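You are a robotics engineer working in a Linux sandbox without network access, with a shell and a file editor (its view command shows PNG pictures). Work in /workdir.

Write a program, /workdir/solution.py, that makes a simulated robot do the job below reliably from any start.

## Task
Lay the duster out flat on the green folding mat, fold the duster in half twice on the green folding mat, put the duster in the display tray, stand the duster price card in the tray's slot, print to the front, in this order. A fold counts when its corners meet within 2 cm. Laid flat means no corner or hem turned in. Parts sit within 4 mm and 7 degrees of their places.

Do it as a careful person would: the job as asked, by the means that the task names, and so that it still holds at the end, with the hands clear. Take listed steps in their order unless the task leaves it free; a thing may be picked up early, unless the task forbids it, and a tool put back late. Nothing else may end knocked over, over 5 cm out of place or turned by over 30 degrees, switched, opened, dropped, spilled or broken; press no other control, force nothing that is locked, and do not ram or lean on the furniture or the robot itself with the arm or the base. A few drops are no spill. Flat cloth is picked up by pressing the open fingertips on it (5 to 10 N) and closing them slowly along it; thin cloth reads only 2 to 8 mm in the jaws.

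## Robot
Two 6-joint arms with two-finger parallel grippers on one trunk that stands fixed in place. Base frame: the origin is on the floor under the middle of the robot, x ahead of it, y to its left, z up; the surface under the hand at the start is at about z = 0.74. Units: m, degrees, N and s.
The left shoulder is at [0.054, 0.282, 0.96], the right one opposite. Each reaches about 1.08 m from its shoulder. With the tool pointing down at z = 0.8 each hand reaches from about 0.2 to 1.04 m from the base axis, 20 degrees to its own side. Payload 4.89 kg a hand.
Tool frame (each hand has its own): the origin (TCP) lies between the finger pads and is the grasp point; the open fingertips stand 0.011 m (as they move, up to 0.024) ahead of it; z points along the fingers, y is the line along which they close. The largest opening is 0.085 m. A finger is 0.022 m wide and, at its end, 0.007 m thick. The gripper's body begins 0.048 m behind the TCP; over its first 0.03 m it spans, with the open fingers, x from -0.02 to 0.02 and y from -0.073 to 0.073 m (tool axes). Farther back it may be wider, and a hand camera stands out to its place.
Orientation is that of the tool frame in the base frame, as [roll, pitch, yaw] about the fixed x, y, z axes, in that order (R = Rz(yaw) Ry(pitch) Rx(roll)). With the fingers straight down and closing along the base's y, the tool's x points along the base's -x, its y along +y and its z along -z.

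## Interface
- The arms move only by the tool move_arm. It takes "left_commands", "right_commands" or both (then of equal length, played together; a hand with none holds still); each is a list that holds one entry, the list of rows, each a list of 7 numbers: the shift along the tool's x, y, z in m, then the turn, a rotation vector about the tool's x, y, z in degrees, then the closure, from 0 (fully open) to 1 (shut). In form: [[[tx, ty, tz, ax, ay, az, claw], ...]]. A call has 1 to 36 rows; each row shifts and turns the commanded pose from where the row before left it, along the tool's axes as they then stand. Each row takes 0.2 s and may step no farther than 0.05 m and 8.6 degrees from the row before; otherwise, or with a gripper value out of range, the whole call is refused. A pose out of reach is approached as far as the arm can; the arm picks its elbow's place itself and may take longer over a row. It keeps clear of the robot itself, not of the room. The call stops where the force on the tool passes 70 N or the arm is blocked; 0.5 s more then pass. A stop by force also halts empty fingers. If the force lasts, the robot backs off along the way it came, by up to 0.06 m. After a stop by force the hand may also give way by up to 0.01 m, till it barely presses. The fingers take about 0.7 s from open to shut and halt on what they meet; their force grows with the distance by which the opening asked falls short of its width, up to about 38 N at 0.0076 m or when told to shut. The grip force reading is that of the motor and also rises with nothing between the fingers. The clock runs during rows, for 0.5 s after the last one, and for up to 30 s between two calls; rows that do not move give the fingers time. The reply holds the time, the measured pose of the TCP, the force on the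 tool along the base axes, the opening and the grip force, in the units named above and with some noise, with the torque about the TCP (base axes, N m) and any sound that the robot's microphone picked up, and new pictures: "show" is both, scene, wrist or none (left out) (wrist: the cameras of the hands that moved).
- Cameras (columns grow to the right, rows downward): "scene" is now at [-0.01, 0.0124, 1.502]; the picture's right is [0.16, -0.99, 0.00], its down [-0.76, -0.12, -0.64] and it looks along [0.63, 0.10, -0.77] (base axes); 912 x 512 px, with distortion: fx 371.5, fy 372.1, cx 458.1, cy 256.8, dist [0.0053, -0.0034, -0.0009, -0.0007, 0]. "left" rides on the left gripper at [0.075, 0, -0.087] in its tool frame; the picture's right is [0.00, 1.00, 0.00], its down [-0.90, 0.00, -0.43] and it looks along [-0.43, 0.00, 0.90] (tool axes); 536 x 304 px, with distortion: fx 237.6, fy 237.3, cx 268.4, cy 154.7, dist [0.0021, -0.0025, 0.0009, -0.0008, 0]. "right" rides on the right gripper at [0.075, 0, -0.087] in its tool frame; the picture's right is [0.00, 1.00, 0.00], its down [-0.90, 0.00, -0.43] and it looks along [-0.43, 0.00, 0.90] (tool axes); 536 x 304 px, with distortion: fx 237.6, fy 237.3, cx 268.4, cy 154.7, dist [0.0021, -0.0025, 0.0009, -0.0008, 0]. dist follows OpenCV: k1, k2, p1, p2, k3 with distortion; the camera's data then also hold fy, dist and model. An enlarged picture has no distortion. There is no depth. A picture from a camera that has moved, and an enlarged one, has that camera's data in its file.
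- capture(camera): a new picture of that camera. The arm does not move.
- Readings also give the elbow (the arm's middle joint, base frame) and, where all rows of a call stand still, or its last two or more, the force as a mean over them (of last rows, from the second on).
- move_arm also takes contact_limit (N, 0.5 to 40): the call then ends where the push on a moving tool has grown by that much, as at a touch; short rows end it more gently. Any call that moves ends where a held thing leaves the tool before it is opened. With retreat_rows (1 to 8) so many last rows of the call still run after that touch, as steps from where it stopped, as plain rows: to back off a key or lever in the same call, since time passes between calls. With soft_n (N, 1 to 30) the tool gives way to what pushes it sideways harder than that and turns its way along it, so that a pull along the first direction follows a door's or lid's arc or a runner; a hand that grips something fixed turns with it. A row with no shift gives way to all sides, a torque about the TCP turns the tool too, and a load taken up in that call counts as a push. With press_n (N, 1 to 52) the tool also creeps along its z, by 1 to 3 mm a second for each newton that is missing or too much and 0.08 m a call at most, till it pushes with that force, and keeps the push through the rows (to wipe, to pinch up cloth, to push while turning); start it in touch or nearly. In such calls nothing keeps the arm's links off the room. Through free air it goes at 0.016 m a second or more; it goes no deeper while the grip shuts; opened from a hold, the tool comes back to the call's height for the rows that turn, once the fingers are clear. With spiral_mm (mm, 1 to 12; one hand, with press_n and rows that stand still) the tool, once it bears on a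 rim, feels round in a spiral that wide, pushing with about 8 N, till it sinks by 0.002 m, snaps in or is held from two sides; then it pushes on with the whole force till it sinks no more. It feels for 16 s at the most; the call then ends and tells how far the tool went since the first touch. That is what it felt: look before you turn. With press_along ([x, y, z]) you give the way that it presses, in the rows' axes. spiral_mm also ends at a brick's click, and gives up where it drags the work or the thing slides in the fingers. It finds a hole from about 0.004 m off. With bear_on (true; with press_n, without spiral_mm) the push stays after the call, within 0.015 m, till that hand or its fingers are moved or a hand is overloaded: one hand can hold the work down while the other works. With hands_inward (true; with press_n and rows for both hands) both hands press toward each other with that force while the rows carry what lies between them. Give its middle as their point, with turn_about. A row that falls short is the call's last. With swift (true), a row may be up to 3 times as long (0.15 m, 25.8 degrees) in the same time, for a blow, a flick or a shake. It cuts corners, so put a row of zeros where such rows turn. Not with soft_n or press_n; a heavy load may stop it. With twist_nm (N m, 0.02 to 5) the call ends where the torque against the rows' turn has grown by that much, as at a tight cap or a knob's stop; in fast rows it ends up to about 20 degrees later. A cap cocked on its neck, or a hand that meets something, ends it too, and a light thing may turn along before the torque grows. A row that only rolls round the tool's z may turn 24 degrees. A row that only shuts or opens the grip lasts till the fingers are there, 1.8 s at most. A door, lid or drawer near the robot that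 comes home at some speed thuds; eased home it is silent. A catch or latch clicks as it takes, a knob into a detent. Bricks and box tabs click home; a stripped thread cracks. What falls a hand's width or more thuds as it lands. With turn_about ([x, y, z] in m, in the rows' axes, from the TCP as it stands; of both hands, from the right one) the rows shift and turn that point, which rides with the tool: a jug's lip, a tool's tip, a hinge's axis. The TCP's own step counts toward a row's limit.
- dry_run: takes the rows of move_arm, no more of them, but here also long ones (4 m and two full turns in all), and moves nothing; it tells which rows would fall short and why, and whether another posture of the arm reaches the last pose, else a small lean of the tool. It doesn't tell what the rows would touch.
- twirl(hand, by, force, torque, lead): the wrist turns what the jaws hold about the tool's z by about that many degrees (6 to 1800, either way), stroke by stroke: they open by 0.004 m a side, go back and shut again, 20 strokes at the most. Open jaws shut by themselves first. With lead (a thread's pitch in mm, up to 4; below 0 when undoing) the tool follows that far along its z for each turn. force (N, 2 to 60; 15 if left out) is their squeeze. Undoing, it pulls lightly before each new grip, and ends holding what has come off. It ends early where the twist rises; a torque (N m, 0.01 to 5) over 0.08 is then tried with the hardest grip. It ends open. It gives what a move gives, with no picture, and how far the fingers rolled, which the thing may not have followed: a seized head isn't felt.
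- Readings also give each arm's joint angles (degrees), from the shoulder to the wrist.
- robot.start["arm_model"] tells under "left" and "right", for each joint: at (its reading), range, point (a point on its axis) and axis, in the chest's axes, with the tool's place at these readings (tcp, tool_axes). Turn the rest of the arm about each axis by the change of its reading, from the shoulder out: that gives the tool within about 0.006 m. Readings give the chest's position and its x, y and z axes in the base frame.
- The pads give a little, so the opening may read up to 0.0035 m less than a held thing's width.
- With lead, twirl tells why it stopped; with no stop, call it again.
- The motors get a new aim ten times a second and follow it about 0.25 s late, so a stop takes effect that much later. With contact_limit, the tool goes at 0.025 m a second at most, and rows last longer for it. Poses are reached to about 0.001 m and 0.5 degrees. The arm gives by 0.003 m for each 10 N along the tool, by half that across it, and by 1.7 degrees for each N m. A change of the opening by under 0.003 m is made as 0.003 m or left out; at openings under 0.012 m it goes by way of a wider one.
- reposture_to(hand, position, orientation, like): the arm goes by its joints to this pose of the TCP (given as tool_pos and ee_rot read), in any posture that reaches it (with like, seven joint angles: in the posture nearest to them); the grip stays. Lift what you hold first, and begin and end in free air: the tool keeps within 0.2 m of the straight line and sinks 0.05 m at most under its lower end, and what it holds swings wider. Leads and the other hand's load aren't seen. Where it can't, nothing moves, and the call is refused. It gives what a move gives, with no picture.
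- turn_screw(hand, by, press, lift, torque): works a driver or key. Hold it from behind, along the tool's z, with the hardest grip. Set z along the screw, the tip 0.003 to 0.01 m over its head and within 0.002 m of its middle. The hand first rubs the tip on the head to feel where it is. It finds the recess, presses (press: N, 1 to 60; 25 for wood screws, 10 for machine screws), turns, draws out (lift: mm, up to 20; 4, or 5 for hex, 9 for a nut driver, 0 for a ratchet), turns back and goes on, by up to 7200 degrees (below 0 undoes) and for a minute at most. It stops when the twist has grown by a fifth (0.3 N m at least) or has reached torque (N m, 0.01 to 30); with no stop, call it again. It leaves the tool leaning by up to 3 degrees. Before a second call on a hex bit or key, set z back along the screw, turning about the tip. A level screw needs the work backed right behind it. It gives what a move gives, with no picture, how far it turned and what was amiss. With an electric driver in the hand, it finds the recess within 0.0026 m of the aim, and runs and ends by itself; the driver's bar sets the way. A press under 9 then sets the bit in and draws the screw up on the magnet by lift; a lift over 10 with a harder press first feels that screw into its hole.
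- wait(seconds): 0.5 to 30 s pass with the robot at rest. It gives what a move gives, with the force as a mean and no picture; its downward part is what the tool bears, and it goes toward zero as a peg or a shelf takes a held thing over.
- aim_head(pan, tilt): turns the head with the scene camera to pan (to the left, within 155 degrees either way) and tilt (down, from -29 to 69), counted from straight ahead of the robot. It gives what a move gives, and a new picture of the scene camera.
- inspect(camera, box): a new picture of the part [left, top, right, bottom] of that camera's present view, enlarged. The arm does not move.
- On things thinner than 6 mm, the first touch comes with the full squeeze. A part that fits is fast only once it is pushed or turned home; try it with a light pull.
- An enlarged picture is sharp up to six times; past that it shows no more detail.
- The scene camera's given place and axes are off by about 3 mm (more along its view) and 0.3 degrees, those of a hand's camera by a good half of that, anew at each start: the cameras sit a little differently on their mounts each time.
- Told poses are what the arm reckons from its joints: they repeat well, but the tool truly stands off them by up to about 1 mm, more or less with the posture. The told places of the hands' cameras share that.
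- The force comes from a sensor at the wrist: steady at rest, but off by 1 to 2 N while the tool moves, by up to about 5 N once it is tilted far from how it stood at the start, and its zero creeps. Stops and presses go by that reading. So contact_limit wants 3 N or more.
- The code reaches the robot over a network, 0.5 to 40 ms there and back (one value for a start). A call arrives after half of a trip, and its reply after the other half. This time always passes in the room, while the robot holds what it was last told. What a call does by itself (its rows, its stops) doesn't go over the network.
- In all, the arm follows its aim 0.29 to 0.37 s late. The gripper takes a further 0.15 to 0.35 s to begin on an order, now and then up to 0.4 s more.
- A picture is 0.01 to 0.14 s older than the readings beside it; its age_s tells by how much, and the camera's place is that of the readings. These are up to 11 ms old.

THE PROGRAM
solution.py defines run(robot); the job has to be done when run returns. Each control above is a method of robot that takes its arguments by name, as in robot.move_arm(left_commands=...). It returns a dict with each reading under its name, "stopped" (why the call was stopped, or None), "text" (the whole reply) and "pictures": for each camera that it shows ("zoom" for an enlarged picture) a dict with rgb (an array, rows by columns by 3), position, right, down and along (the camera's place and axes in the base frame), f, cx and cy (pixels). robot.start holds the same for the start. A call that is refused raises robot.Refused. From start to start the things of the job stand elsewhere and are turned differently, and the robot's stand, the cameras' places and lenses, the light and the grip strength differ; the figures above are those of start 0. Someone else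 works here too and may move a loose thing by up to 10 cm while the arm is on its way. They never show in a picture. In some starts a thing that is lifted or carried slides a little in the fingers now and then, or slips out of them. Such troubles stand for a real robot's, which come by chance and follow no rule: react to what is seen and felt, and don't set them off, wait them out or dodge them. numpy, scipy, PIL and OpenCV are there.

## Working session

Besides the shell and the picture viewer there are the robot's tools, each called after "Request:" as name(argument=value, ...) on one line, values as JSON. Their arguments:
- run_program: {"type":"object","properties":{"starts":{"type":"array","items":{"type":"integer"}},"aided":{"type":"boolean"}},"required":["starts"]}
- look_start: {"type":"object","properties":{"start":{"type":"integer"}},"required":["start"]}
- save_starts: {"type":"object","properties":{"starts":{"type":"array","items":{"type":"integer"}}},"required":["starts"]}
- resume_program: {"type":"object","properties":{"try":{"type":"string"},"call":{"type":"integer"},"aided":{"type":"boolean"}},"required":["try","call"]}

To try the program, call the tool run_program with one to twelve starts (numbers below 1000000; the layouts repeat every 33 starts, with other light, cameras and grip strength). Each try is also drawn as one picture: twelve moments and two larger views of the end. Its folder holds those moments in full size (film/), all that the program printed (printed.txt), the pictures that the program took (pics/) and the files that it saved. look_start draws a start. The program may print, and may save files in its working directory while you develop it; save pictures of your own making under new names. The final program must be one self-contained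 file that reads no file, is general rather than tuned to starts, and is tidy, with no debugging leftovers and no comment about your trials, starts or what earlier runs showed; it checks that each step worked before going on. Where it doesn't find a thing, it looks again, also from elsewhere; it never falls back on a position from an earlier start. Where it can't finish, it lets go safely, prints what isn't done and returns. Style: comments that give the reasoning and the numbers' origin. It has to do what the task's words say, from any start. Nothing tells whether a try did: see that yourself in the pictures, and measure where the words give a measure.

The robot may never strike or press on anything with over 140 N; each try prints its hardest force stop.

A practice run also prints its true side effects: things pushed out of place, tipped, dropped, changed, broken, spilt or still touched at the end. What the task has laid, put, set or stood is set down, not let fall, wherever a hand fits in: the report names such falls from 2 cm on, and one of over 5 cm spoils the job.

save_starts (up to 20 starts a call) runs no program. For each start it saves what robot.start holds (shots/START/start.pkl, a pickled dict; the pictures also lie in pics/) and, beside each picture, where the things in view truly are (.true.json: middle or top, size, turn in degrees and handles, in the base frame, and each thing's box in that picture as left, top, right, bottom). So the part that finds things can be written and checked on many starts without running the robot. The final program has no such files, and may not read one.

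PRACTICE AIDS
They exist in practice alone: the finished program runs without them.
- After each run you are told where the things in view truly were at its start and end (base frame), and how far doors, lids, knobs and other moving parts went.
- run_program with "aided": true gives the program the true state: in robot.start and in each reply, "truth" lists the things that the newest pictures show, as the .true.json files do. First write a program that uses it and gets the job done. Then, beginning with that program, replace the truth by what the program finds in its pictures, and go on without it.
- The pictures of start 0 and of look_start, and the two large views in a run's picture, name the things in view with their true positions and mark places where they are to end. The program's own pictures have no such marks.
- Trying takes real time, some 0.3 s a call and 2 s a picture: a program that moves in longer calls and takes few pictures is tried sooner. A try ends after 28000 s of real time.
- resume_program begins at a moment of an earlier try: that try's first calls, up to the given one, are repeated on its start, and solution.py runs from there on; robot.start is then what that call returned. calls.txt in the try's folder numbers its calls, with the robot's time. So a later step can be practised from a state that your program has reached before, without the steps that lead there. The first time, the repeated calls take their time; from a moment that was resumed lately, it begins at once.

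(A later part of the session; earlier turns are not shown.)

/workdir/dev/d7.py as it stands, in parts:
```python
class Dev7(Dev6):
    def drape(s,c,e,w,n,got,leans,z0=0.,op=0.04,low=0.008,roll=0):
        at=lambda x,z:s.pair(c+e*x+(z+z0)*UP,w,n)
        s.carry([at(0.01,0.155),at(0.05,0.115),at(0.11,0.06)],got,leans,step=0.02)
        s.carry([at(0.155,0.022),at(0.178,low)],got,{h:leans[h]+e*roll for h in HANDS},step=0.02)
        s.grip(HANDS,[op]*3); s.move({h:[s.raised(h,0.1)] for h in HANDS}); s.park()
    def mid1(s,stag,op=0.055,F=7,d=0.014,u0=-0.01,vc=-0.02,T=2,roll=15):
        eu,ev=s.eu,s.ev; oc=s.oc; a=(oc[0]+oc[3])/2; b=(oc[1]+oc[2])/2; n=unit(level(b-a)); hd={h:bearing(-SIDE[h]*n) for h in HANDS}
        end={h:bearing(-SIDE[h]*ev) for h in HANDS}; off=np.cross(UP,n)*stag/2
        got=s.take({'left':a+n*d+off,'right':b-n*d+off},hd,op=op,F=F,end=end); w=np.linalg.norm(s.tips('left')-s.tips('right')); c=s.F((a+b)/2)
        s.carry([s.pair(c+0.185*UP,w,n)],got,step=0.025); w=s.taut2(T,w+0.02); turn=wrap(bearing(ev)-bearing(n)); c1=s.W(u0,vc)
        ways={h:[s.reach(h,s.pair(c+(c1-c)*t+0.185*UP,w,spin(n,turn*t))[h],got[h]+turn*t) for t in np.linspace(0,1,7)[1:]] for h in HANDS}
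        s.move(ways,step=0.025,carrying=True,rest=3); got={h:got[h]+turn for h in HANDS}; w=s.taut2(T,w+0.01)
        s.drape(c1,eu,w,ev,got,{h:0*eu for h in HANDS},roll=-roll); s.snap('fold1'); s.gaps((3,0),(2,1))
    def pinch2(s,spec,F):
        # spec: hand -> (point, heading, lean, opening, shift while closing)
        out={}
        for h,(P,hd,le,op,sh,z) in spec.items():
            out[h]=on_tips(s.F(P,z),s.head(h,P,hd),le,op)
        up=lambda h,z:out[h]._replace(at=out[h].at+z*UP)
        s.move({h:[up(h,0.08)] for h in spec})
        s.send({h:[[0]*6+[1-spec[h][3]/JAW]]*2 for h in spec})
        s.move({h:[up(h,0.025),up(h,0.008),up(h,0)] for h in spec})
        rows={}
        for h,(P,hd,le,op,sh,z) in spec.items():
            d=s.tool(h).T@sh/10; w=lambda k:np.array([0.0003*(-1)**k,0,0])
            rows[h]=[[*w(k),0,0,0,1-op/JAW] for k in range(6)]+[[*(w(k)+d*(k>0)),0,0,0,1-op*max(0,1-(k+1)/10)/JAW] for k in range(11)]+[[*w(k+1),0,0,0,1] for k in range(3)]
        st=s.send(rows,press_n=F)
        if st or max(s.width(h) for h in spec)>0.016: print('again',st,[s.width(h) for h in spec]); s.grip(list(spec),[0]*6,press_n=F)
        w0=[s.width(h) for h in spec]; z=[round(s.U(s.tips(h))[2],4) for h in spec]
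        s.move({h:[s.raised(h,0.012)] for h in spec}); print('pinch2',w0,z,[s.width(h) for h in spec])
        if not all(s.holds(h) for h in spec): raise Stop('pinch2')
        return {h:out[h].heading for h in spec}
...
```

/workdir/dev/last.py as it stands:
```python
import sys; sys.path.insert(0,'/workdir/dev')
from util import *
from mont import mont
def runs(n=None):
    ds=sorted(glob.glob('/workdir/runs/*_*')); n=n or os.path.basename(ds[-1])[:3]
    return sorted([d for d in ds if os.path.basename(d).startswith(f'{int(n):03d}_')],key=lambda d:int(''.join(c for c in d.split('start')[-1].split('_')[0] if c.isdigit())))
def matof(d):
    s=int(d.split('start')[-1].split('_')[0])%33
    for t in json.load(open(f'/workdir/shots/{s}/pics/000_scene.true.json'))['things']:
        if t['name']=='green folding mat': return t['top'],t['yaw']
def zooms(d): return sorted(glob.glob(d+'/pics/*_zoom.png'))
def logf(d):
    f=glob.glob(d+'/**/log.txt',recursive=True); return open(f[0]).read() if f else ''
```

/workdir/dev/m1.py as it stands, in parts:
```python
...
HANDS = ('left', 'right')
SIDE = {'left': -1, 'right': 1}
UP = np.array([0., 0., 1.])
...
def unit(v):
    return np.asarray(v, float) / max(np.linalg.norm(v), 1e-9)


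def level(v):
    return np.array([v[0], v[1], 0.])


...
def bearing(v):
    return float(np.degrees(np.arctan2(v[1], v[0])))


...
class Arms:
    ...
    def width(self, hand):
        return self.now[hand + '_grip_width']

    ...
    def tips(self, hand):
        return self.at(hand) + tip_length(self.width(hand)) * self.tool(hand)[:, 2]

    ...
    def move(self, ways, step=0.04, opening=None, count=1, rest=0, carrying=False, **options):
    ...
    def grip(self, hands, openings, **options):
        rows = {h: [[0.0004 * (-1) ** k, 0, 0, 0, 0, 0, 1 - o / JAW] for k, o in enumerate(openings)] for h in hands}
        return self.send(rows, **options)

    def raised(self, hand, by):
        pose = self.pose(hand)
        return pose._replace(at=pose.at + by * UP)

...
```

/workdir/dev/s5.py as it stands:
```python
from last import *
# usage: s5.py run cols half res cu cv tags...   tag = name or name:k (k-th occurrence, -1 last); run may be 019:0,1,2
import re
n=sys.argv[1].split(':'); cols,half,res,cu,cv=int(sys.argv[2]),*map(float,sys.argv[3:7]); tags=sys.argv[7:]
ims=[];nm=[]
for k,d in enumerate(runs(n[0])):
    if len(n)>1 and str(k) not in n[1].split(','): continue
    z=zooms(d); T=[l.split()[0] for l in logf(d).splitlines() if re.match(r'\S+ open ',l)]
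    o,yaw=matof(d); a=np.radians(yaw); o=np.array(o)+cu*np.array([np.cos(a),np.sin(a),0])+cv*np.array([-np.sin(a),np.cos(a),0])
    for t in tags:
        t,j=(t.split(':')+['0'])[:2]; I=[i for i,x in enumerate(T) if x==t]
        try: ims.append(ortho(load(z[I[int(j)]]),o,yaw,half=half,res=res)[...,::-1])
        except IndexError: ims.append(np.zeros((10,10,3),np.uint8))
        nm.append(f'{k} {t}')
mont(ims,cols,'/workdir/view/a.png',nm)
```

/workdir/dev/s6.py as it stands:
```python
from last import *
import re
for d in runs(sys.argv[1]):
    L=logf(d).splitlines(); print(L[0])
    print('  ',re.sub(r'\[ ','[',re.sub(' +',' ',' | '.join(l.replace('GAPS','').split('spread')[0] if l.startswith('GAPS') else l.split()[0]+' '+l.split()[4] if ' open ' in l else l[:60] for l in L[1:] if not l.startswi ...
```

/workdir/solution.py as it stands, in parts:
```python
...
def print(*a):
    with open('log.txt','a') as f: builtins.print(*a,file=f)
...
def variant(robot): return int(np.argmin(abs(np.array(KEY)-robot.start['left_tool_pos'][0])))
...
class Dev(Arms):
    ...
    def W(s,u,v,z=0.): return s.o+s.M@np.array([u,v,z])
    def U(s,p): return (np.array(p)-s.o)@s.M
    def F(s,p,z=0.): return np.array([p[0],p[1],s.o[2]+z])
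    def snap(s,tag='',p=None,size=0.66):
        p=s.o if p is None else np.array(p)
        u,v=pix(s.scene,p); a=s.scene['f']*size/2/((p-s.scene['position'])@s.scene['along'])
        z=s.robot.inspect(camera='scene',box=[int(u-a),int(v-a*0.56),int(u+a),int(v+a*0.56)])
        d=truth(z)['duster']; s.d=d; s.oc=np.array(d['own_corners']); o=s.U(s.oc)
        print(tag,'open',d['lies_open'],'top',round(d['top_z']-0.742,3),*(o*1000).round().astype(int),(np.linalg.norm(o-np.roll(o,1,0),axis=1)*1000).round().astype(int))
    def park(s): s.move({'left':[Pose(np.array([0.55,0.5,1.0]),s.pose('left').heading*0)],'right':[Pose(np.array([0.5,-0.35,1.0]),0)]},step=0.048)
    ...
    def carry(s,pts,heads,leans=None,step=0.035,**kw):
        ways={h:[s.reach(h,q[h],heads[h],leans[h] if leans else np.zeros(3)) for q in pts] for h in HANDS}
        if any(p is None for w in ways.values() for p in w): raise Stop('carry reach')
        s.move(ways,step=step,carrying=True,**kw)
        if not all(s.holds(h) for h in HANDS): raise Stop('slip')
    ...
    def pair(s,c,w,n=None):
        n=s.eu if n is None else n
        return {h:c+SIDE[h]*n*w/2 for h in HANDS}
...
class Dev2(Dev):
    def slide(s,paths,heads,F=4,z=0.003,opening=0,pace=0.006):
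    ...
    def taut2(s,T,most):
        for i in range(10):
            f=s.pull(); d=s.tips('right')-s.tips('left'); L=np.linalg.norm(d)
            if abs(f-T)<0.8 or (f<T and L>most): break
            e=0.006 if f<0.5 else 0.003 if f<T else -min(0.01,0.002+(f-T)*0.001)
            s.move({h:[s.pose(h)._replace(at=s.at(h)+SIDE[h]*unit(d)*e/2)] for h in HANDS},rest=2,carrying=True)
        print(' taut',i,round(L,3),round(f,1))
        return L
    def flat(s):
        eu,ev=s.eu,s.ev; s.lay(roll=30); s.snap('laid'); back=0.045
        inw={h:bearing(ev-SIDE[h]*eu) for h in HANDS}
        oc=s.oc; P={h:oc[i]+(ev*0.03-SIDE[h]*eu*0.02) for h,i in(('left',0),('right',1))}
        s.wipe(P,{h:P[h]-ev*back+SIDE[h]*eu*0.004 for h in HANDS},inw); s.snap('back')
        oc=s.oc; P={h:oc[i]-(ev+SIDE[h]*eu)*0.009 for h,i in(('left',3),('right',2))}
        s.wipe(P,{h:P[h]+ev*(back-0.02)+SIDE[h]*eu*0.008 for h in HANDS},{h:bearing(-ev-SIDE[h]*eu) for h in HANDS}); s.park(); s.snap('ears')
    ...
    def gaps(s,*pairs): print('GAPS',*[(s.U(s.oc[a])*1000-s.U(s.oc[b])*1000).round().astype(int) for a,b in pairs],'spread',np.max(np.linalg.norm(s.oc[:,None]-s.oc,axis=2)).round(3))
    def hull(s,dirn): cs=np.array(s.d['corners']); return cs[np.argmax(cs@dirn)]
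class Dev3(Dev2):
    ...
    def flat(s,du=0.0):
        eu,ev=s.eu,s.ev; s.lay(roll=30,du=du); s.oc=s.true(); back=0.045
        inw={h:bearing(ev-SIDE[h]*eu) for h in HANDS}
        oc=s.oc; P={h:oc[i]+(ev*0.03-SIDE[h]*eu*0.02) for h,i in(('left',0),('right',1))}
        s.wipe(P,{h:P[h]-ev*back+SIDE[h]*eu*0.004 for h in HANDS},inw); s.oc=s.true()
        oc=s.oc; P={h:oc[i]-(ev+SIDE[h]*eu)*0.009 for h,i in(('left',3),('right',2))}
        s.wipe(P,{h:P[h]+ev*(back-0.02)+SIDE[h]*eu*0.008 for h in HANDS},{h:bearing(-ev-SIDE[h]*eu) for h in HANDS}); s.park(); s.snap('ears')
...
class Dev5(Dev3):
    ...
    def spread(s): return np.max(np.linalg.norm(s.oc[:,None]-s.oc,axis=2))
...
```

Request:
run_program(starts=[33,66,99,132,165,198,231,264,297,330,363,396], aided=true)

```text
start 33: the program ran to its end; ended at 123 s after 53 calls; force stops 0; side effects: none; picture: runs/024_start33/film.png
truly, at the start (base frame, m): duster middle [0.859, 0.192, 0.759], its own corners [[0.842, 0.275, 0.743], [0.771, 0.186, 0.743], [0.803, 0.039, 0.743], [0.993, 0.248, 0.743]], 41% lying open; green folding mat top [0.776, 0.206, 0.742], turned -135.0 degrees; tray top [0.497, 0.005, 0.744], turned -135.0 degrees; duster price card middle [0.64, -0.088, 0.782], turned -139.0 degrees; card stand middle [0.641, -0.089, 0.752], turned -139.0 degrees; travel bottle middle [0.893, 0.493, 0.793], turned -163.0 degrees; display tray middle [0.502, 0.001, 0.765], turned -135.0 degrees; price ticket middle [0.981, 0.447, 0.808], turned -135.0 degrees; travel bottle middle [0.936, 0.556, 0.793], turned -150.0 degrees
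truly, at the end (base frame, m): duster middle [0.689, 0.147, 0.746], its own corners [[0.631, 0.307, 0.743], [0.838, 0.082, 0.743], [0.844, 0.114, 0.749], [0.659, 0.298, 0.743]], 49% lying open; green folding mat top [0.776, 0.206, 0.742], turned -135.0 degrees; tray top [0.497, 0.005, 0.744], turned -135.0 degrees; duster price card middle [0.577, -0.077, 0.808], turned -135.0 degrees; card stand middle [0.64, -0.089, 0.752], turned -139.0 degrees; display tray middle [0.502, 0.001, 0.765], turned -135.0 degrees; travel bottle middle [0.893, 0.493, 0.793], turned -163.0 degrees; travel bottle middle [0.936, 0.556, 0.793], turned -150.0 degrees

start 66: the program ran to its end; ended at 122 s after 46 calls; force stops 0; side effects: none; picture: runs/024_start66/film.png
truly, at the start (base frame, m): duster middle [0.859, 0.192, 0.759], its own corners [[0.842, 0.275, 0.743], [0.771, 0.186, 0.743], [0.803, 0.039, 0.743], [0.993, 0.248, 0.743]], 41% lying open; green folding mat top [0.776, 0.206, 0.742], turned -135.0 degrees; tray top [0.497, 0.005, 0.744], turned -135.0 degrees; duster price card middle [0.64, -0.088, 0.782], turned -139.0 degrees; card stand middle [0.641, -0.089, 0.752], turned -139.0 degrees; display tray middle [0.502, 0.001, 0.765], turned -135.0 degrees; travel bottle middle [0.893, 0.493, 0.793], turned -163.0 degrees; price ticket middle [0.981, 0.447, 0.808], turned -135.0 degrees
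truly, at the end (base frame, m): duster middle [0.689, 0.149, 0.745], its own corners [[0.624, 0.308, 0.743], [0.85, 0.085, 0.747], [0.845, 0.114, 0.749], [0.648, 0.303, 0.744]], 53% lying open; green folding mat top [0.776, 0.206, 0.742], turned -135.0 degrees; tray top [0.497, 0.005, 0.744], turned -135.0 degrees; duster price card middle [0.64, -0.088, 0.782], turned -139.0 degrees; card stand middle [0.641, -0.089, 0.752], turned -139.0 degrees; travel bottle middle [0.893, 0.493, 0.793], turned -163.0 degrees; display tray middle [0.502, 0.001, 0.765], turned -135.0 degrees; travel bottle middle [0.936, 0.556, 0.793], turned -150.0 degrees

start 99: the program ran to its end; ended at 144 s after 55 calls; force stops 0; side effects: none; picture: runs/024_start99/film.png
truly, at the start (base frame, m): duster middle [0.859, 0.192, 0.759], its own corners [[0.842, 0.275, 0.743], [0.771, 0.186, 0.743], [0.803, 0.039, 0.743], [0.993, 0.248, 0.743]], 41% lying open; green folding mat top [0.776, 0.206, 0.742], turned -135.0 degrees; tray top [0.497, 0.005, 0.744], turned -135.0 degrees; duster price card middle [0.64, -0.088, 0.782], turned -139.0 degrees; card stand middle [0.641, -0.089, 0.752], turned -139.0 degrees; display tray middle [0.502, 0.001, 0.765], turned -135.0 degrees
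truly, at the end (base frame, m): duster middle [0.676, 0.13, 0.753], its own corners [[0.737, 0.083, 0.743], [0.732, 0.069, 0.743], [0.785, 0.153, 0.752], [0.762, 0.171, 0.743]], 29% lying open; green folding mat top [0.776, 0.206, 0.742], turned -135.0 degrees; tray top [0.497, 0.005, 0.744], turned -135.0 degrees; duster price card middle [0.64, -0.088, 0.782], turned -139.0 degrees; card stand middle [0.641, -0.089, 0.752], turned -139.0 degrees; travel bottle middle [0.893, 0.493, 0.793], turned -163.0 degrees; display tray middle [0.502, 0.001, 0.765], turned -135.0 degrees; travel bottle middle [0.936, 0.556, 0.793], turned -150.0 degrees

start 132: the program ran to its end; ended at 122 s after 45 calls; force stops 0; side effects: none; picture: runs/024_start132/film.png
truly, at the start (base frame, m): duster middle [0.859, 0.192, 0.759], its own corners [[0.842, 0.275, 0.743], [0.771, 0.186, 0.743], [0.803, 0.039, 0.743], [0.993, 0.248, 0.743]], 41% lying open; green folding mat top [0.776, 0.206, 0.742], turned -135.0 degrees; tray top [0.497, 0.005, 0.744], turned -135.0 degrees; duster price card middle [0.64, -0.088, 0.782], turned -139.0 degrees; card stand middle [0.641, -0.089, 0.752], turned -139.0 degrees; display tray middle [0.502, 0.001, 0.765], turned -135.0 degrees
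truly, at the end (base frame, m): duster middle [0.691, 0.15, 0.745], its own corners [[0.629, 0.31, 0.743], [0.851, 0.086, 0.745], [0.847, 0.117, 0.75], [0.653, 0.305, 0.743]], 52% lying open; green folding mat top [0.776, 0.206, 0.742], turned -135.0 degrees; tray top [0.497, 0.005, 0.744], turned -135.0 degrees; duster price card middle [0.638, -0.089, 0.782], turned -139.0 degrees; card stand middle [0.641, -0.089, 0.752], turned -139.0 degrees; travel bottle middle [0.893, 0.493, 0.793], turned -163.0 degrees; display tray middle [0.502, 0.001, 0.765], turned -135.0 degrees; travel bottle middle [0.936, 0.556, 0.793], turned -150.0 degrees

start 165: the program ran to its end; ended at 153 s after 62 calls; force stops 0; side effects: none; picture: runs/024_start165/film.png
truly, at the start (base frame, m): duster middle [0.859, 0.192, 0.759], its own corners [[0.842, 0.275, 0.743], [0.771, 0.186, 0.743], [0.803, 0.039, 0.743], [0.993, 0.248, 0.743]], 41% lying open; green folding mat top [0.776, 0.206, 0.742], turned -135.0 degrees; tray top [0.497, 0.005, 0.744], turned -135.0 degrees; duster price card middle [0.64, -0.088, 0.782], turned -139.0 degrees; card stand middle [0.641, -0.089, 0.752], turned -139.0 degrees; display tray middle [0.502, 0.001, 0.765], turned -135.0 degrees; travel bottle middle [0.893, 0.493, 0.793], turned -163.0 degrees; price ticket middle [0.981, 0.447, 0.808], turned -135.0 degrees; travel bottle middle [0.936, 0.556, 0.793], turned -150.0 degrees
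truly, at the end (base frame, m): duster middle [0.677, 0.131, 0.753], its own corners [[0.756, 0.073, 0.746], [0.751, 0.049, 0.743], [0.788, 0.149, 0.749], [0.782, 0.154, 0.743]], 29% lying open; green folding mat top [0.776, 0.206, 0.742], turned -135.0 degrees; tray top [0.497, 0.005, 0.744], turned -135.0 degrees; duster price card middle [0.611, -0.112, 0.765], turned -137.0 degrees; card stand middle [0.639, -0.087, 0.752], turned -139.0 degrees; display tray middle [0.502, 0.001, 0.765], turned -135.0 degrees; travel bottle middle [0.893, 0.493, 0.793], turned -163.0 degrees; travel bottle middle [0.936, 0.556, 0.793], turned -150.0 degrees

start 198: the program ran to its end; ended at 134 s after 49 calls; force stops 0; side effects: none; picture: runs/024_start198/film.png
truly, at the start (base frame, m): duster middle [0.859, 0.192, 0.759], its own corners [[0.842, 0.275, 0.743], [0.771, 0.186, 0.743], [0.803, 0.039, 0.743], [0.993, 0.248, 0.743]], 41% lying open; green folding mat top [0.776, 0.206, 0.742], turned -135.0 degrees; tray top [0.497, 0.005, 0.744], turned -135.0 degrees; duster price card middle [0.64, -0.088, 0.782], turned -139.0 degrees; card stand middle [0.641, -0.089, 0.752], turned -139.0 degrees; display tray middle [0.502, 0.001, 0.765], turned -135.0 degrees; travel bottle middle [0.893, 0.493, 0.793], turned -163.0 degrees; price ticket middle [0.981, 0.447, 0.808], turned -135.0 degrees; travel bottle middle [0.936, 0.556, 0.793], turned -150.0 degrees
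truly, at the end (base frame, m): duster middle [0.673, 0.129, 0.753], its own corners [[0.728, 0.085, 0.743], [0.739, 0.053, 0.744], [0.784, 0.15, 0.749], [0.777, 0.154, 0.743]], 29% lying open; green folding mat top [0.776, 0.206, 0.742], turned -135.0 degrees; tray top [0.497, 0.005, 0.744], turned -135.0 degrees; duster price card middle [0.64, -0.088, 0.782], turned -139.0 degrees; card stand middle [0.641, -0.089, 0.752], turned -139.0 degrees; travel bottle middle [0.893, 0.493, 0.793], turned -163.0 degrees; display tray middle [0.502, 0.001, 0.765], turned -135.0 degrees; travel bottle middle [0.936, 0.556, 0.793], turned -150.0 degrees

start 231: the program ran to its end; ended at 134 s after 54 calls; force stops 0; side effects: none; picture: runs/024_start231/film.png
truly, at the start (base frame, m): duster middle [0.859, 0.192, 0.759], its own corners [[0.842, 0.275, 0.743], [0.771, 0.186, 0.743], [0.803, 0.039, 0.743], [0.993, 0.248, 0.743]], 41% lying open; green folding mat top [0.776, 0.206, 0.742], turned -135.0 degrees; tray top [0.497, 0.005, 0.744], turned -135.0 degrees; duster price card middle [0.64, -0.088, 0.782], turned -139.0 degrees; travel bottle middle [0.893, 0.493, 0.793], turned -163.0 degrees; card stand middle [0.641, -0.089, 0.752], turned -139.0 degrees; price ticket middle [0.981, 0.447, 0.808], turned -135.0 degrees; travel bottle middle [0.936, 0.556, 0.793], turned -150.0 degrees; display tray middle [0.502, 0.001, 0.765], turned -135.0 degrees; price ticket middle [1.042, 0.508, 0.808], turned -135.0 degrees; travel bottle middle [0.999, 0.599, 0.793], turned -95.0 degrees
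truly, at the end (base frame, m): duster middle [0.673, 0.135, 0.752], its own corners [[0.736, 0.075, 0.744], [0.74, 0.075, 0.746], [0.785, 0.153, 0.751], [0.783, 0.151, 0.743]], 28% lying open; green folding mat top [0.776, 0.206, 0.742], turned -135.0 degrees; tray top [0.497, 0.005, 0.744], turned -135.0 degrees; duster price card middle [0.64, -0.088, 0.782], turned -139.0 degrees; card stand middle [0.641, -0.089, 0.752], turned -139.0 degrees; travel bottle middle [0.893, 0.493, 0.793], turned -163.0 degrees; display tray middle [0.502, 0.001, 0.765], turned -135.0 degrees; travel bottle middle [0.936, 0.556, 0.793], turned -150.0 degrees

start 264: the program ran to its end; ended at 122 s after 53 calls; force stops 0; side effects: none; picture: runs/024_start264/film.png
truly, at the start (base frame, m): duster middle [0.859, 0.192, 0.759], its own corners [[0.842, 0.275, 0.743], [0.771, 0.186, 0.743], [0.803, 0.039, 0.743], [0.993, 0.248, 0.743]], 41% lying open; green folding mat top [0.776, 0.206, 0.742], turned -135.0 degrees; tray top [0.497, 0.005, 0.744], turned -135.0 degrees; duster price card middle [0.64, -0.088, 0.782], turned -139.0 degrees; card stand middle [0.641, -0.089, 0.752], turned -139.0 degrees; display tray middle [0.502, 0.001, 0.765], turned -135.0 degrees
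truly, at the end (base frame, m): duster middle [0.691, 0.15, 0.745], its own corners [[0.629, 0.31, 0.743], [0.852, 0.089, 0.746], [0.842, 0.116, 0.758], [0.656, 0.302, 0.743]], 51% lying open; green folding mat top [0.776, 0.206, 0.742], turned -135.0 degrees; tray top [0.497, 0.005, 0.744], turned -135.0 degrees; duster price card middle [0.64, -0.088, 0.782], turned -139.0 degrees; card stand middle [0.641, -0.089, 0.752], turned -139.0 degrees; travel bottle middle [0.893, 0.493, 0.793], turned -163.0 degrees; display tray middle [0.502, 0.001, 0.765], turned -135.0 degrees; travel bottle middle [0.936, 0.556, 0.793], turned -150.0 degrees

start 297: the program ran to its end; ended at 135 s after 64 calls; force stops 0; side effects: none; picture: runs/024_start297/film.png
truly, at the start (base frame, m): duster middle [0.859, 0.192, 0.759], its own corners [[0.842, 0.275, 0.743], [0.771, 0.186, 0.743], [0.803, 0.039, 0.743], [0.993, 0.248, 0.743]], 41% lying open; green folding mat top [0.776, 0.206, 0.742], turned -135.0 degrees; tray top [0.497, 0.005, 0.744], turned -135.0 degrees; duster price card middle [0.64, -0.088, 0.782], turned -139.0 degrees; card stand middle [0.641, -0.089, 0.752], turned -139.0 degrees; display tray middle [0.502, 0.001, 0.765], turned -135.0 degrees
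truly, at the end (base frame, m): duster middle [0.657, 0.118, 0.758], its own corners [[0.679, 0.094, 0.743], [0.699, 0.019, 0.748], [0.774, 0.135, 0.75], [0.745, 0.171, 0.743]], 29% lying open; green folding mat top [0.776, 0.206, 0.742], turned -135.0 degrees; tray top [0.497, 0.005, 0.744], turned -135.0 degrees; duster price card middle [0.578, -0.076, 0.808], turned -135.0 degrees; card stand middle [0.639, -0.088, 0.752], turned -139.0 degrees; display tray middle [0.502, 0.001, 0.765], turned -135.0 degrees; travel bottle middle [0.893, 0.493, 0.793], turned -163.0 degrees; travel bottle middle [0.936, 0.556, 0.793], turned -150.0 degrees

start 330: the program ran to its end; ended at 122 s after 55 calls; force stops 0; side effects: none; picture: runs/024_start330/film.png
truly, at the start (base frame, m): duster middle [0.859, 0.192, 0.759], its own corners [[0.842, 0.275, 0.743], [0.771, 0.186, 0.743], [0.803, 0.039, 0.743], [0.993, 0.248, 0.743]], 41% lying open; green folding mat top [0.776, 0.206, 0.742], turned -135.0 degrees; tray top [0.497, 0.005, 0.744], turned -135.0 degrees; duster price card middle [0.64, -0.088, 0.782], turned -139.0 degrees; card stand middle [0.641, -0.089, 0.752], turned -139.0 degrees; display tray middle [0.502, 0.001, 0.765], turned -135.0 degrees
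truly, at the end (base frame, m): duster middle [0.659, 0.127, 0.758], its own corners [[0.726, 0.081, 0.743], [0.722, 0.063, 0.746], [0.769, 0.143, 0.749], [0.732, 0.19, 0.743]], 26% lying open; green folding mat top [0.776, 0.206, 0.742], turned -135.0 degrees; tray top [0.497, 0.005, 0.744], turned -135.0 degrees; duster price card middle [0.637, -0.092, 0.782], turned -139.0 degrees; card stand middle [0.639, -0.091, 0.752], turned -139.0 degrees; travel bottle middle [0.893, 0.493, 0.793], turned -163.0 degrees; display tray middle [0.502, 0.001, 0.765], turned -135.0 degrees; travel bottle middle [0.936, 0.556, 0.793], turned -150.0 degrees

start 363: the program ran to its end; ended at 121 s after 48 calls; force stops 0; side effects: none; picture: runs/024_start363/film.png
truly, at the start (base frame, m): duster middle [0.859, 0.192, 0.759], its own corners [[0.842, 0.275, 0.743], [0.771, 0.186, 0.743], [0.803, 0.039, 0.743], [0.993, 0.248, 0.743]], 41% lying open; green folding mat top [0.776, 0.206, 0.742], turned -135.0 degrees; tray top [0.497, 0.005, 0.744], turned -135.0 degrees; duster price card middle [0.64, -0.088, 0.782], turned -139.0 degrees; card stand middle [0.641, -0.089, 0.752], turned -139.0 degrees; display tray middle [0.502, 0.001, 0.765], turned -135.0 degrees
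truly, at the end (base frame, m): duster middle [0.688, 0.146, 0.744], its own corners [[0.628, 0.308, 0.743], [0.851, 0.086, 0.745], [0.849, 0.086, 0.754], [0.629, 0.308, 0.745]], 52% lying open; green folding mat top [0.776, 0.206, 0.742], turned -135.0 degrees; tray top [0.497, 0.005, 0.744], turned -135.0 degrees; duster price card middle [0.64, -0.088, 0.782], turned -139.0 degrees; card stand middle [0.641, -0.089, 0.752], turned -139.0 degrees; travel bottle middle [0.893, 0.493, 0.793], turned -163.0 degrees; display tray middle [0.502, 0.001, 0.765], turned -135.0 degrees; travel bottle middle [0.936, 0.556, 0.793], turned -150.0 degrees

start 396: the program ran to its end; ended at 126 s after 52 calls; force stops 0; side effects: none; picture: runs/024_start396/film.png
truly, at the start (base frame, m): duster middle [0.859, 0.192, 0.759], its own corners [[0.842, 0.275, 0.743], [0.771, 0.186, 0.743], [0.803, 0.039, 0.743], [0.993, 0.248, 0.743]], 41% lying open; green folding mat top [0.776, 0.206, 0.742], turned -135.0 degrees; tray top [0.497, 0.005, 0.744], turned -135.0 degrees; duster price card middle [0.64, -0.088, 0.782], turned -139.0 degrees; card stand middle [0.641, -0.089, 0.752], turned -139.0 degrees; display tray middle [0.502, 0.001, 0.765], turned -135.0 degrees; travel bottle middle [0.893, 0.493, 0.793], turned -163.0 degrees; price ticket middle [0.981, 0.447, 0.808], turned -135.0 degrees; travel bottle middle [0.936, 0.556, 0.793], turned -150.0 degrees
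truly, at the end (base frame, m): duster middle [0.673, 0.131, 0.755], its own corners [[0.746, 0.082, 0.743], [0.746, 0.071, 0.743], [0.78, 0.154, 0.757], [0.736, 0.179, 0.743]], 29% lying open; green folding mat top [0.776, 0.206, 0.742], turned -135.0 degrees; tray top [0.497, 0.005, 0.744], turned -135.0 degrees; duster price card middle [0.64, -0.088, 0.782], turned -139.0 degrees; card stand middle [0.641, -0.089, 0.752], turned -139.0 degrees; travel bottle middle [0.893, 0.493, 0.793], turned -163.0 degrees; display tray middle [0.502, 0.001, 0.765], turned -135.0 degrees; travel bottle middle [0.936, 0.556, 0.793], turned -150.0 degrees
```

```bash
cd /workdir; python3 dev/s6.py 24; python3 dev/s5.py 24 6 0.19 0.0014 0.09 -0.02 fold1 end fold2; grep -h "card\|depth\|over\|lifted\|^end" runs/024_start{33,165,297}/*/log.txt runs/024_start{33,165,297}/log.txt 2>/dev/null | cut -c1-220
```

```text
0 ('B', 12, 20, 5, 0.05, 7) re 0
   fold1 0.02 | [-2 5 1] [-3 7 10] | pinch2 [0.0024, 0.0] [np.float64(0.0057), np.float64(0.0019) | STOPPED pinch2 | end 0.028 | card 0.0013 [0.1 -0.1 0. ] | lifted 0.0013 [-0.1 0.1 -0.1] {'name': 'duster price card', | over {'name': 'duster price card', 'centre': [0.578, -0.077, | MOVE stopped in row 4 (right hand): the force on the tool ch | depth 0.0005 [0.2 0.1 0.8] stopped in row 4 (right hand): th | end {'name': 'duster price card', 'centre': [0.577, -0.077, | t 123.3 real 405
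1 ('B', 12, 20, 5, 0.035, 10) re 1
   fold1 0.014 | [-5 -1 1] [-3 -3 4] | pinch2 [0.0024, 0.0] [np.float64(0.0051), np.float64(0.0023) | STOPPED pinch2 | end 0.024 | t 122.0 real 434
2 ('B', 12, 10, 3, 0.05, 7) re 2
   fold1 0.008 | [-2 -1 2] [-1 0 4] | pinch2 [0.0028, 0.0044] [np.float64(0.0037), np.float64(0.00 | w 0.134 [0.0023, 0.0039] | fold2 0.035 | [-80 -45 0] [-83 -16 9] [13 6 0] | t 143.7 real 521
3 ('B', 12, 0, -13, 0.05, 7) re 0
   fold1 0.009 | [-2 -4 2] [-1 -1 7] | pinch2 [0.0023, 0.0] [np.float64(0.0019), np.float64(0.004)] | STOPPED pinch2 | end 0.031 | t 121.9 real 455
4 ('B', 6, 20, 2, 0.05, 7) re 1
   fold1 0.008 | [-1 -2 2] [-1 0 4] | pinch2 [0.004, 0.004] [np.float64(0.0051), np.float64(0.0041 | w 0.132 [0.0029, 0.004] | fold2 0.038 | [-76 -39 -3] [-76 -31 3] [21 13 -3] | card 0.0013 [-0.5 0.4 0.1] | lifted 0.0013 [0. 0.1 0.1] {'name': 'duster price card', 'c | over {'name': 'duster price card', 'centre': [0.577, -0.077, | MOVE stopped in row 4 (right hand): the force on the tool ch | depth 0.0 [0. 0.4 1.4] stopped in row 4 (right hand): the f | end {'name': 'duster price card', 'centre': [0.611, -0.112, | t 152.6 real 530
5 ('B', 0, 20, 0, 0.05, 7) re 2
   fold1 0.009 | [-1 -3 2] [-1 1 5] | pinch2 [0.0063, 0.0063] [np.float64(0.0051), np.float64(0.00 | w 0.135 [0.0024, 0.0028] | fold2 0.037 | [-83 -14 0] [-86 -6 6] [15 30 1] | t 133.9 real 502
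6 ('B', 12, 30, 6, 0.05, 7) re 0
   fold1 0.008 | [-2 -2 2] [-1 1 6] | pinch2 [0.0025, 0.0064] [np.float64(0.008), np.float64(0.003 | w 0.131 [0.0025, 0.0031] | fold2 0.038 | [-87 -21 -1] [-90 -21 7] [-3 3 2] | t 133.8 real 529
7 ('B', 16, 20, 8, 0.05, 10) re 1
   fold1 0.014 | [-2 -1 2] [0 -1 10] | again stopped in row 10 (left hand): the held thing left the | pinch2 [0.004, 0.0] [np.float64(0.0057), np.float64(0.0021)] | STOPPED pinch2 | end 0.031 | t 121.8 real 448
8 ('F', 0, 8, 30, 0.045, 7) re 2
   fold1 0.009 | [-1 -3 2] [-2 -2 4] | pinch2 [0.0016, 0.0052] [np.float64(0.0022), np.float64(0.00 | w 0.121 [0.0016, 0.0023] | fold2 0.048 | [-101 -8 0] [-96 38 7] [39 67 5] | card 0.0013 [-0.3 -0.2 1. ] | lifted 0.0013 [0.2 0.3 -0.7] {'name': 'duster price card', | over {'name': 'duster price card', 'centre': [0.578, -0.076, | MOVE stopped in row 4 (right hand): the force on the tool ch | depth 0.0006 [0.1 -0.3 1.1] stopped in row 4 (right hand): | end {'name': 'duster price card', 'centre': [0.578, -0.076, | t 135.3 real 454
9 ('F', 6, 14, 30, 0.045, 7) re 0
   fold1 0.009 | [0 -3 2] [1 2 4] | pinch2 [0.0017, 0.0048] [np.float64(0.0029), np.float64(0.00 | w 0.111 [0.0017, 0.0027] | fold2 0.046 | [-81 -73 0] [-74 -13 6] [16 10 3] | t 122.2 real 443
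10 ('F', 12, 8, 35, 0.035, 7) re 1
   fold1 0.009 | [-1 -1 2] [-1 1 7] | pinch2 [0.0025, 0.0] [np.float64(0.0093), np.float64(0.0056) | STOPPED pinch2 | end 0.012 | t 121.4 real 427
11 ('B', 12, -12, -14, 0.05, 7) re 2
   fold1 0.01 | [0 0 2] [0 0 6] | pinch2 [0.0024, 0.0069] [np.float64(0.0046), np.float64(0.00 | w 0.147 [0.0024, 0.0028] | fold2 0.037 | [-62 -76 0] [-75 -27 14] [8 8 0] | t 125.5 real 506
end open 0.49 top 0.028 [  31 -174    1] [ 44 132   1] [ 17 113   7] [  18 -148    1] [ 29 306  33 261]
card 0.0013 [ 0.1 -0.1  0. ]
lifted 0.0013 [-0.1  0.1 -0.1] {'name': 'duster price card', 'centre': [0.639, -0.088, 0.852], 'size': [0.098, 0.001, 0.072], 'yaw': -139.0, 'tilt': 0, 'foot_top_z': [0.816, 0.888]}
over {'name': 'duster price card', 'centre': [0.578, -0.077, 0.833], 'size': [0.098, 0.001, 0.072], 'yaw': -135.0, 'tilt': 0, 'foot_top_z': [0.796, 0.869]} [ 0.578 -0.076  0.79 ]
depth 0.0005 [0.2 0.1 0.8] stopped in row 4 (right hand): the force on the tool changed by as much as was asked; the commanded pose now lies on the row's line, as far along as the tool got
end {'name': 'duster price card', 'centre': [0.577, -0.077, 0.808], 'size': [0.098, 0.001, 0.072], 'yaw': -135.0, 'tilt': 3, 'foot_top_z': [0.772, 0.844]}
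card 0.0013 [-0.5  0.4  0.1]
lifted 0.0013 [0.  0.1 0.1] {'name': 'duster price card', 'centre': [0.639, -0.087, 0.852], 'size': [0.098, 0.001, 0.072], 'yaw': -139.0, 'tilt': 0, 'foot_top_z': [0.816, 0.888]}
over {'name': 'duster price card', 'centre': [0.577, -0.077, 0.832], 'size': [0.098, 0.001, 0.072], 'yaw': -135.0, 'tilt': 0, 'foot_top_z': [0.796, 0.868]} [ 0.578 -0.076  0.79 ]
depth 0.0 [0.  0.4 1.4] stopped in row 4 (right hand): the force on the tool changed by as much as was asked; the commanded pose now lies on the row's line, as far along as the tool got
end {'name': 'duster price card', 'centre': [0.611, -0.112, 0.765], 'size': [0.098, 0.001, 0.072], 'yaw': -137.0, 'tilt': 90, 'foot_top_z': [0.764, 0.765]}
card 0.0013 [-0.3 -0.2  1. ]
lifted 0.0013 [ 0.2  0.3 -0.7] {'name': 'duster price card', 'centre': [0.639, -0.088, 0.853], 'size': [0.098, 0.001, 0.072], 'yaw': -139.0, 'tilt': 0, 'foot_top_z': [0.817, 0.889]}
over {'name': 'duster price card', 'centre': [0.578, -0.076, 0.832], 'size': [0.098, 0.001, 0.072], 'yaw': -135.0, 'tilt': 0, 'foot_top_z': [0.796, 0.868]} [ 0.578 -0.076  0.79 ]
depth 0.0006 [ 0.1 -0.3  1.1] stopped in row 4 (right hand): the force on the tool changed by as much as was asked; the commanded pose now lies on the row's line, as far along as the tool got
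end {'name': 'duster price card', 'centre': [0.578, -0.076, 0.808], 'size': [0.098, 0.001, 0.072], 'yaw': -135.0, 'tilt': 2, 'foot_top_z': [0.772, 0.844]}
```

View /workdir/view/a.png

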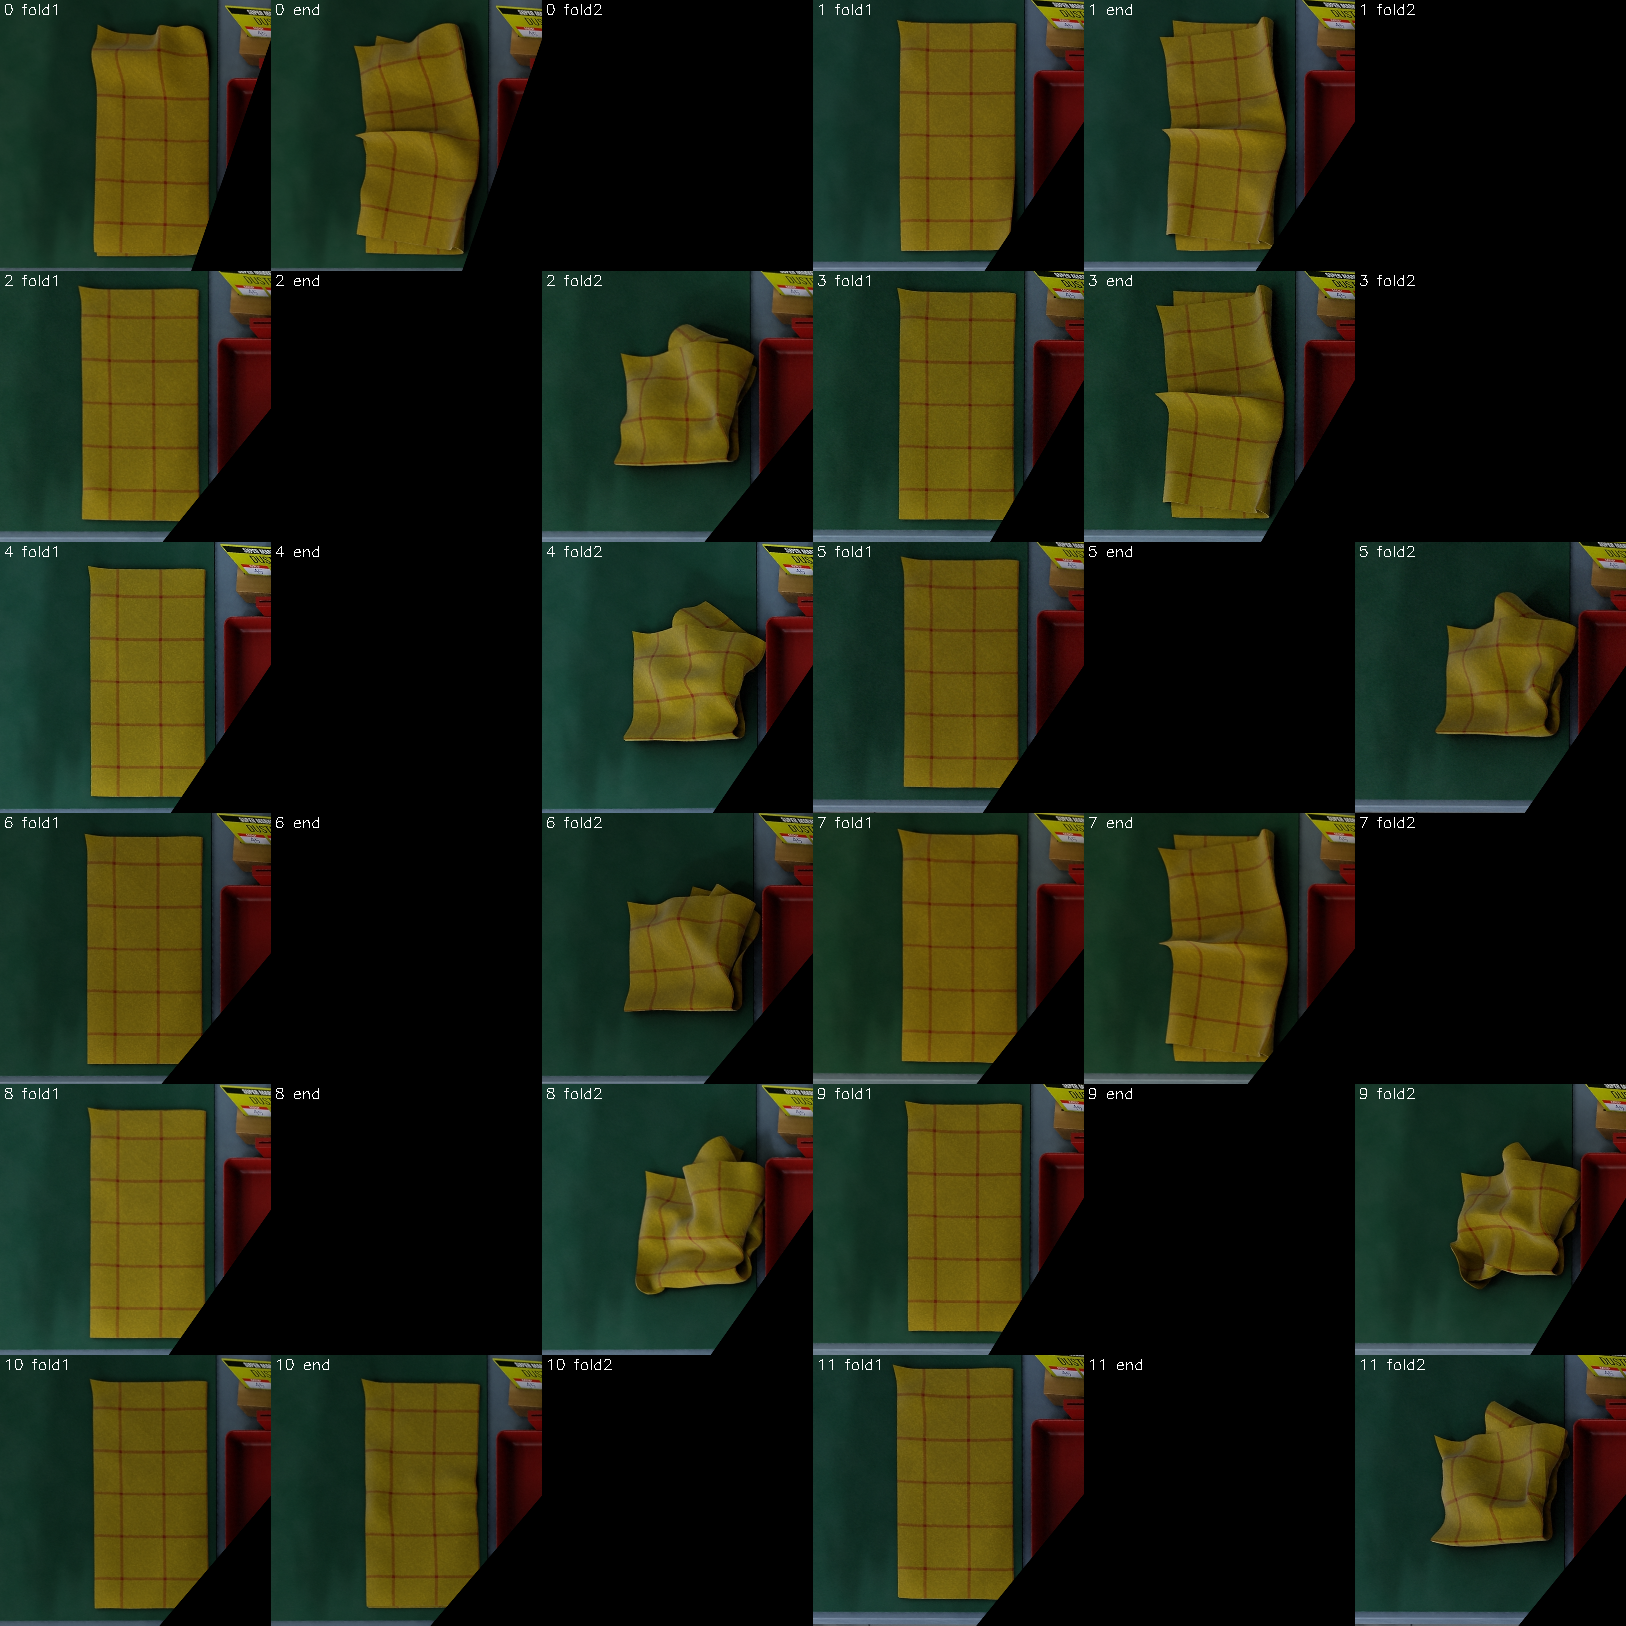

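```bash
cd /workdir; cat > dev/e18.py <<'E'
V=[(12,20,5,0.055,7),(12,10,4,0.055,7),(12,30,6,0.055,7),(16,20,7,0.055,7),(16,10,5,0.055,7),(16,0,-9,0.055,7),
   (8,20,3,0.055,7),(20,20,8,0.055,7),(12,20,5,0.045,10),(16,20,7,0.065,7),(24,10,2,0.055,7),(12,20,7,0.055,4)]
def go(s,k):
    eu,ev=s.eu,s.ev; stag,a,e_,op,F=V[k]; print(k,V[k],'re',k%3)
    s.flat(); s.mid1(0,roll=20)
    oc=s.oc; A=(oc[0]+oc[1])/2; B=(oc[2]+oc[3])/2; m=unit(level(oc[1]+oc[2]-oc[0]-oc[3])); n=-np.cross(UP,m)
    g=n*(stag/1000-(B-A)@n); s.slide({'left':[B+n*0.022,B+n*0.022+g]},{'left':bearing(n)},F=3,z=0.005,opening=op,pace=0.003); s.park(); s.snap('stag'); s.gaps((3,0),(2,1))
    oc=s.oc; A=(oc[0]+oc[1])/2; apex=0.158+(stag/2000 if k%2 else 0)
    L=(A+n*(e_/1000+0.011*np.cos(np.radians(a))),bearing(n),n*a,op,0*n,0.002); ar=20 if a<15 else 10
    got=s.pinch2({'left':L,'right':(A+n*(apex-0.018),bearing(-n),-n*ar,0.055,0*n,0.005)},F)
    w=np.linalg.norm(s.tips('left')-s.tips('right')); c=s.F((s.tips('left')+s.tips('right'))/2); le={'left':n*max(a,14),'right':-n*14}
    s.carry([s.pair(c+0.06*UP,w,n)],got,le,step=0.02,show='wrist'); w=s.taut2(1.2,w+0.015)
    c1=s.W(s.U(c)[0],0.085); s.carry([s.pair(c+0.185*UP,w,n),s.pair(c1+0.185*UP,w,eu)],got,le,step=0.025,rest=3); s.snap('hang'); print('w',round(w,3),[s.width(h) for h in HANDS])
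    s.drape(c1,-ev,w,eu,got,le,low=0.012,roll=-20); s.snap('fold2'); s.gaps((3,0),(2,0),(1,0))
    if s.spread()>0.05: return
    a=s.hull(-eu-ev); b=s.hull(eu-ev); cs=np.array(s.d['corners']); print('hull',s.U(a),s.U(b)); P={'left':a,'right':b}; r=k%3; le={h:-SIDE[h]*eu*14 for h in HANDS}
    if r==0: spec={h:(P[h]-SIDE[h]*eu*0.02+ev*0.0,bearing(-SIDE[h]*eu),le[h]+ev*10,0.045,ev*0.022,0.004) for h in HANDS}
    if r==1: spec={h:(P[h]+unit(ev-SIDE[h]*eu)*0.022,bearing(ev-SIDE[h]*eu),unit(ev-SIDE[h]*eu)*12,0.075,0*ev,0.004) for h in HANDS}
    if r==2: spec={h:(P[h]-SIDE[h]*eu*0.02+ev*0.008,bearing(-SIDE[h]*eu),le[h]+ev*15,0.045,0*ev,0.004) for h in HANDS}
    got=s.pinch2(spec,7)
    w=np.linalg.norm(s.tips('left')-s.tips('right')); c=s.F((s.tips('left')+s.tips('right'))/2); c1=s.W(0.339,0.035)
    s.carry([s.pair(c+ev*x+z*UP,w) for x,z in((0.03,0.08),(0.08,0.16),(0.1,0.22))]+[s.pair(c1-ev*0.02+0.22*UP,w)],got,le,step=0.025); w=s.taut2(1,w+0.01); s.snap('lifted',s.W(0.3,0))
    s.carry([s.pair(c1-ev*0.01+0.17*UP,w)],got,le,step=0.02)
    s.drape(c1,-ev,w,eu,got,le,low=0.014,op=0.03); s.snap('tray',s.W(0.3,0)); s.gaps((3,0),(2,0),(1,0))
def run(robot):
    global robot0; robot0=robot
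    s=Dev7(robot); t=time.time(); k=variant(robot)
    try: go(s,k)
    except Stop as e:
        print('STOPPED',e); s.grip(HANDS,[0.04]*3); s.move({h:[s.raised(h,0.1)] for h in HANDS}); s.park(); s.snap('end')
    print('t',s.now['t'],'real',round(time.time()-t))
E
sed -i "s/z=\[round(s.U(s.tips(h))\[2\],4) for h in spec\]/z=[round(float(s.U(s.tips(h))[2]),4) for h in spec]/" dev/d7.py
cat dev/m1.py dev/d[123567].py dev/e18.py > solution.py; python3 -c "import solution"
```

```text
(no output)
```

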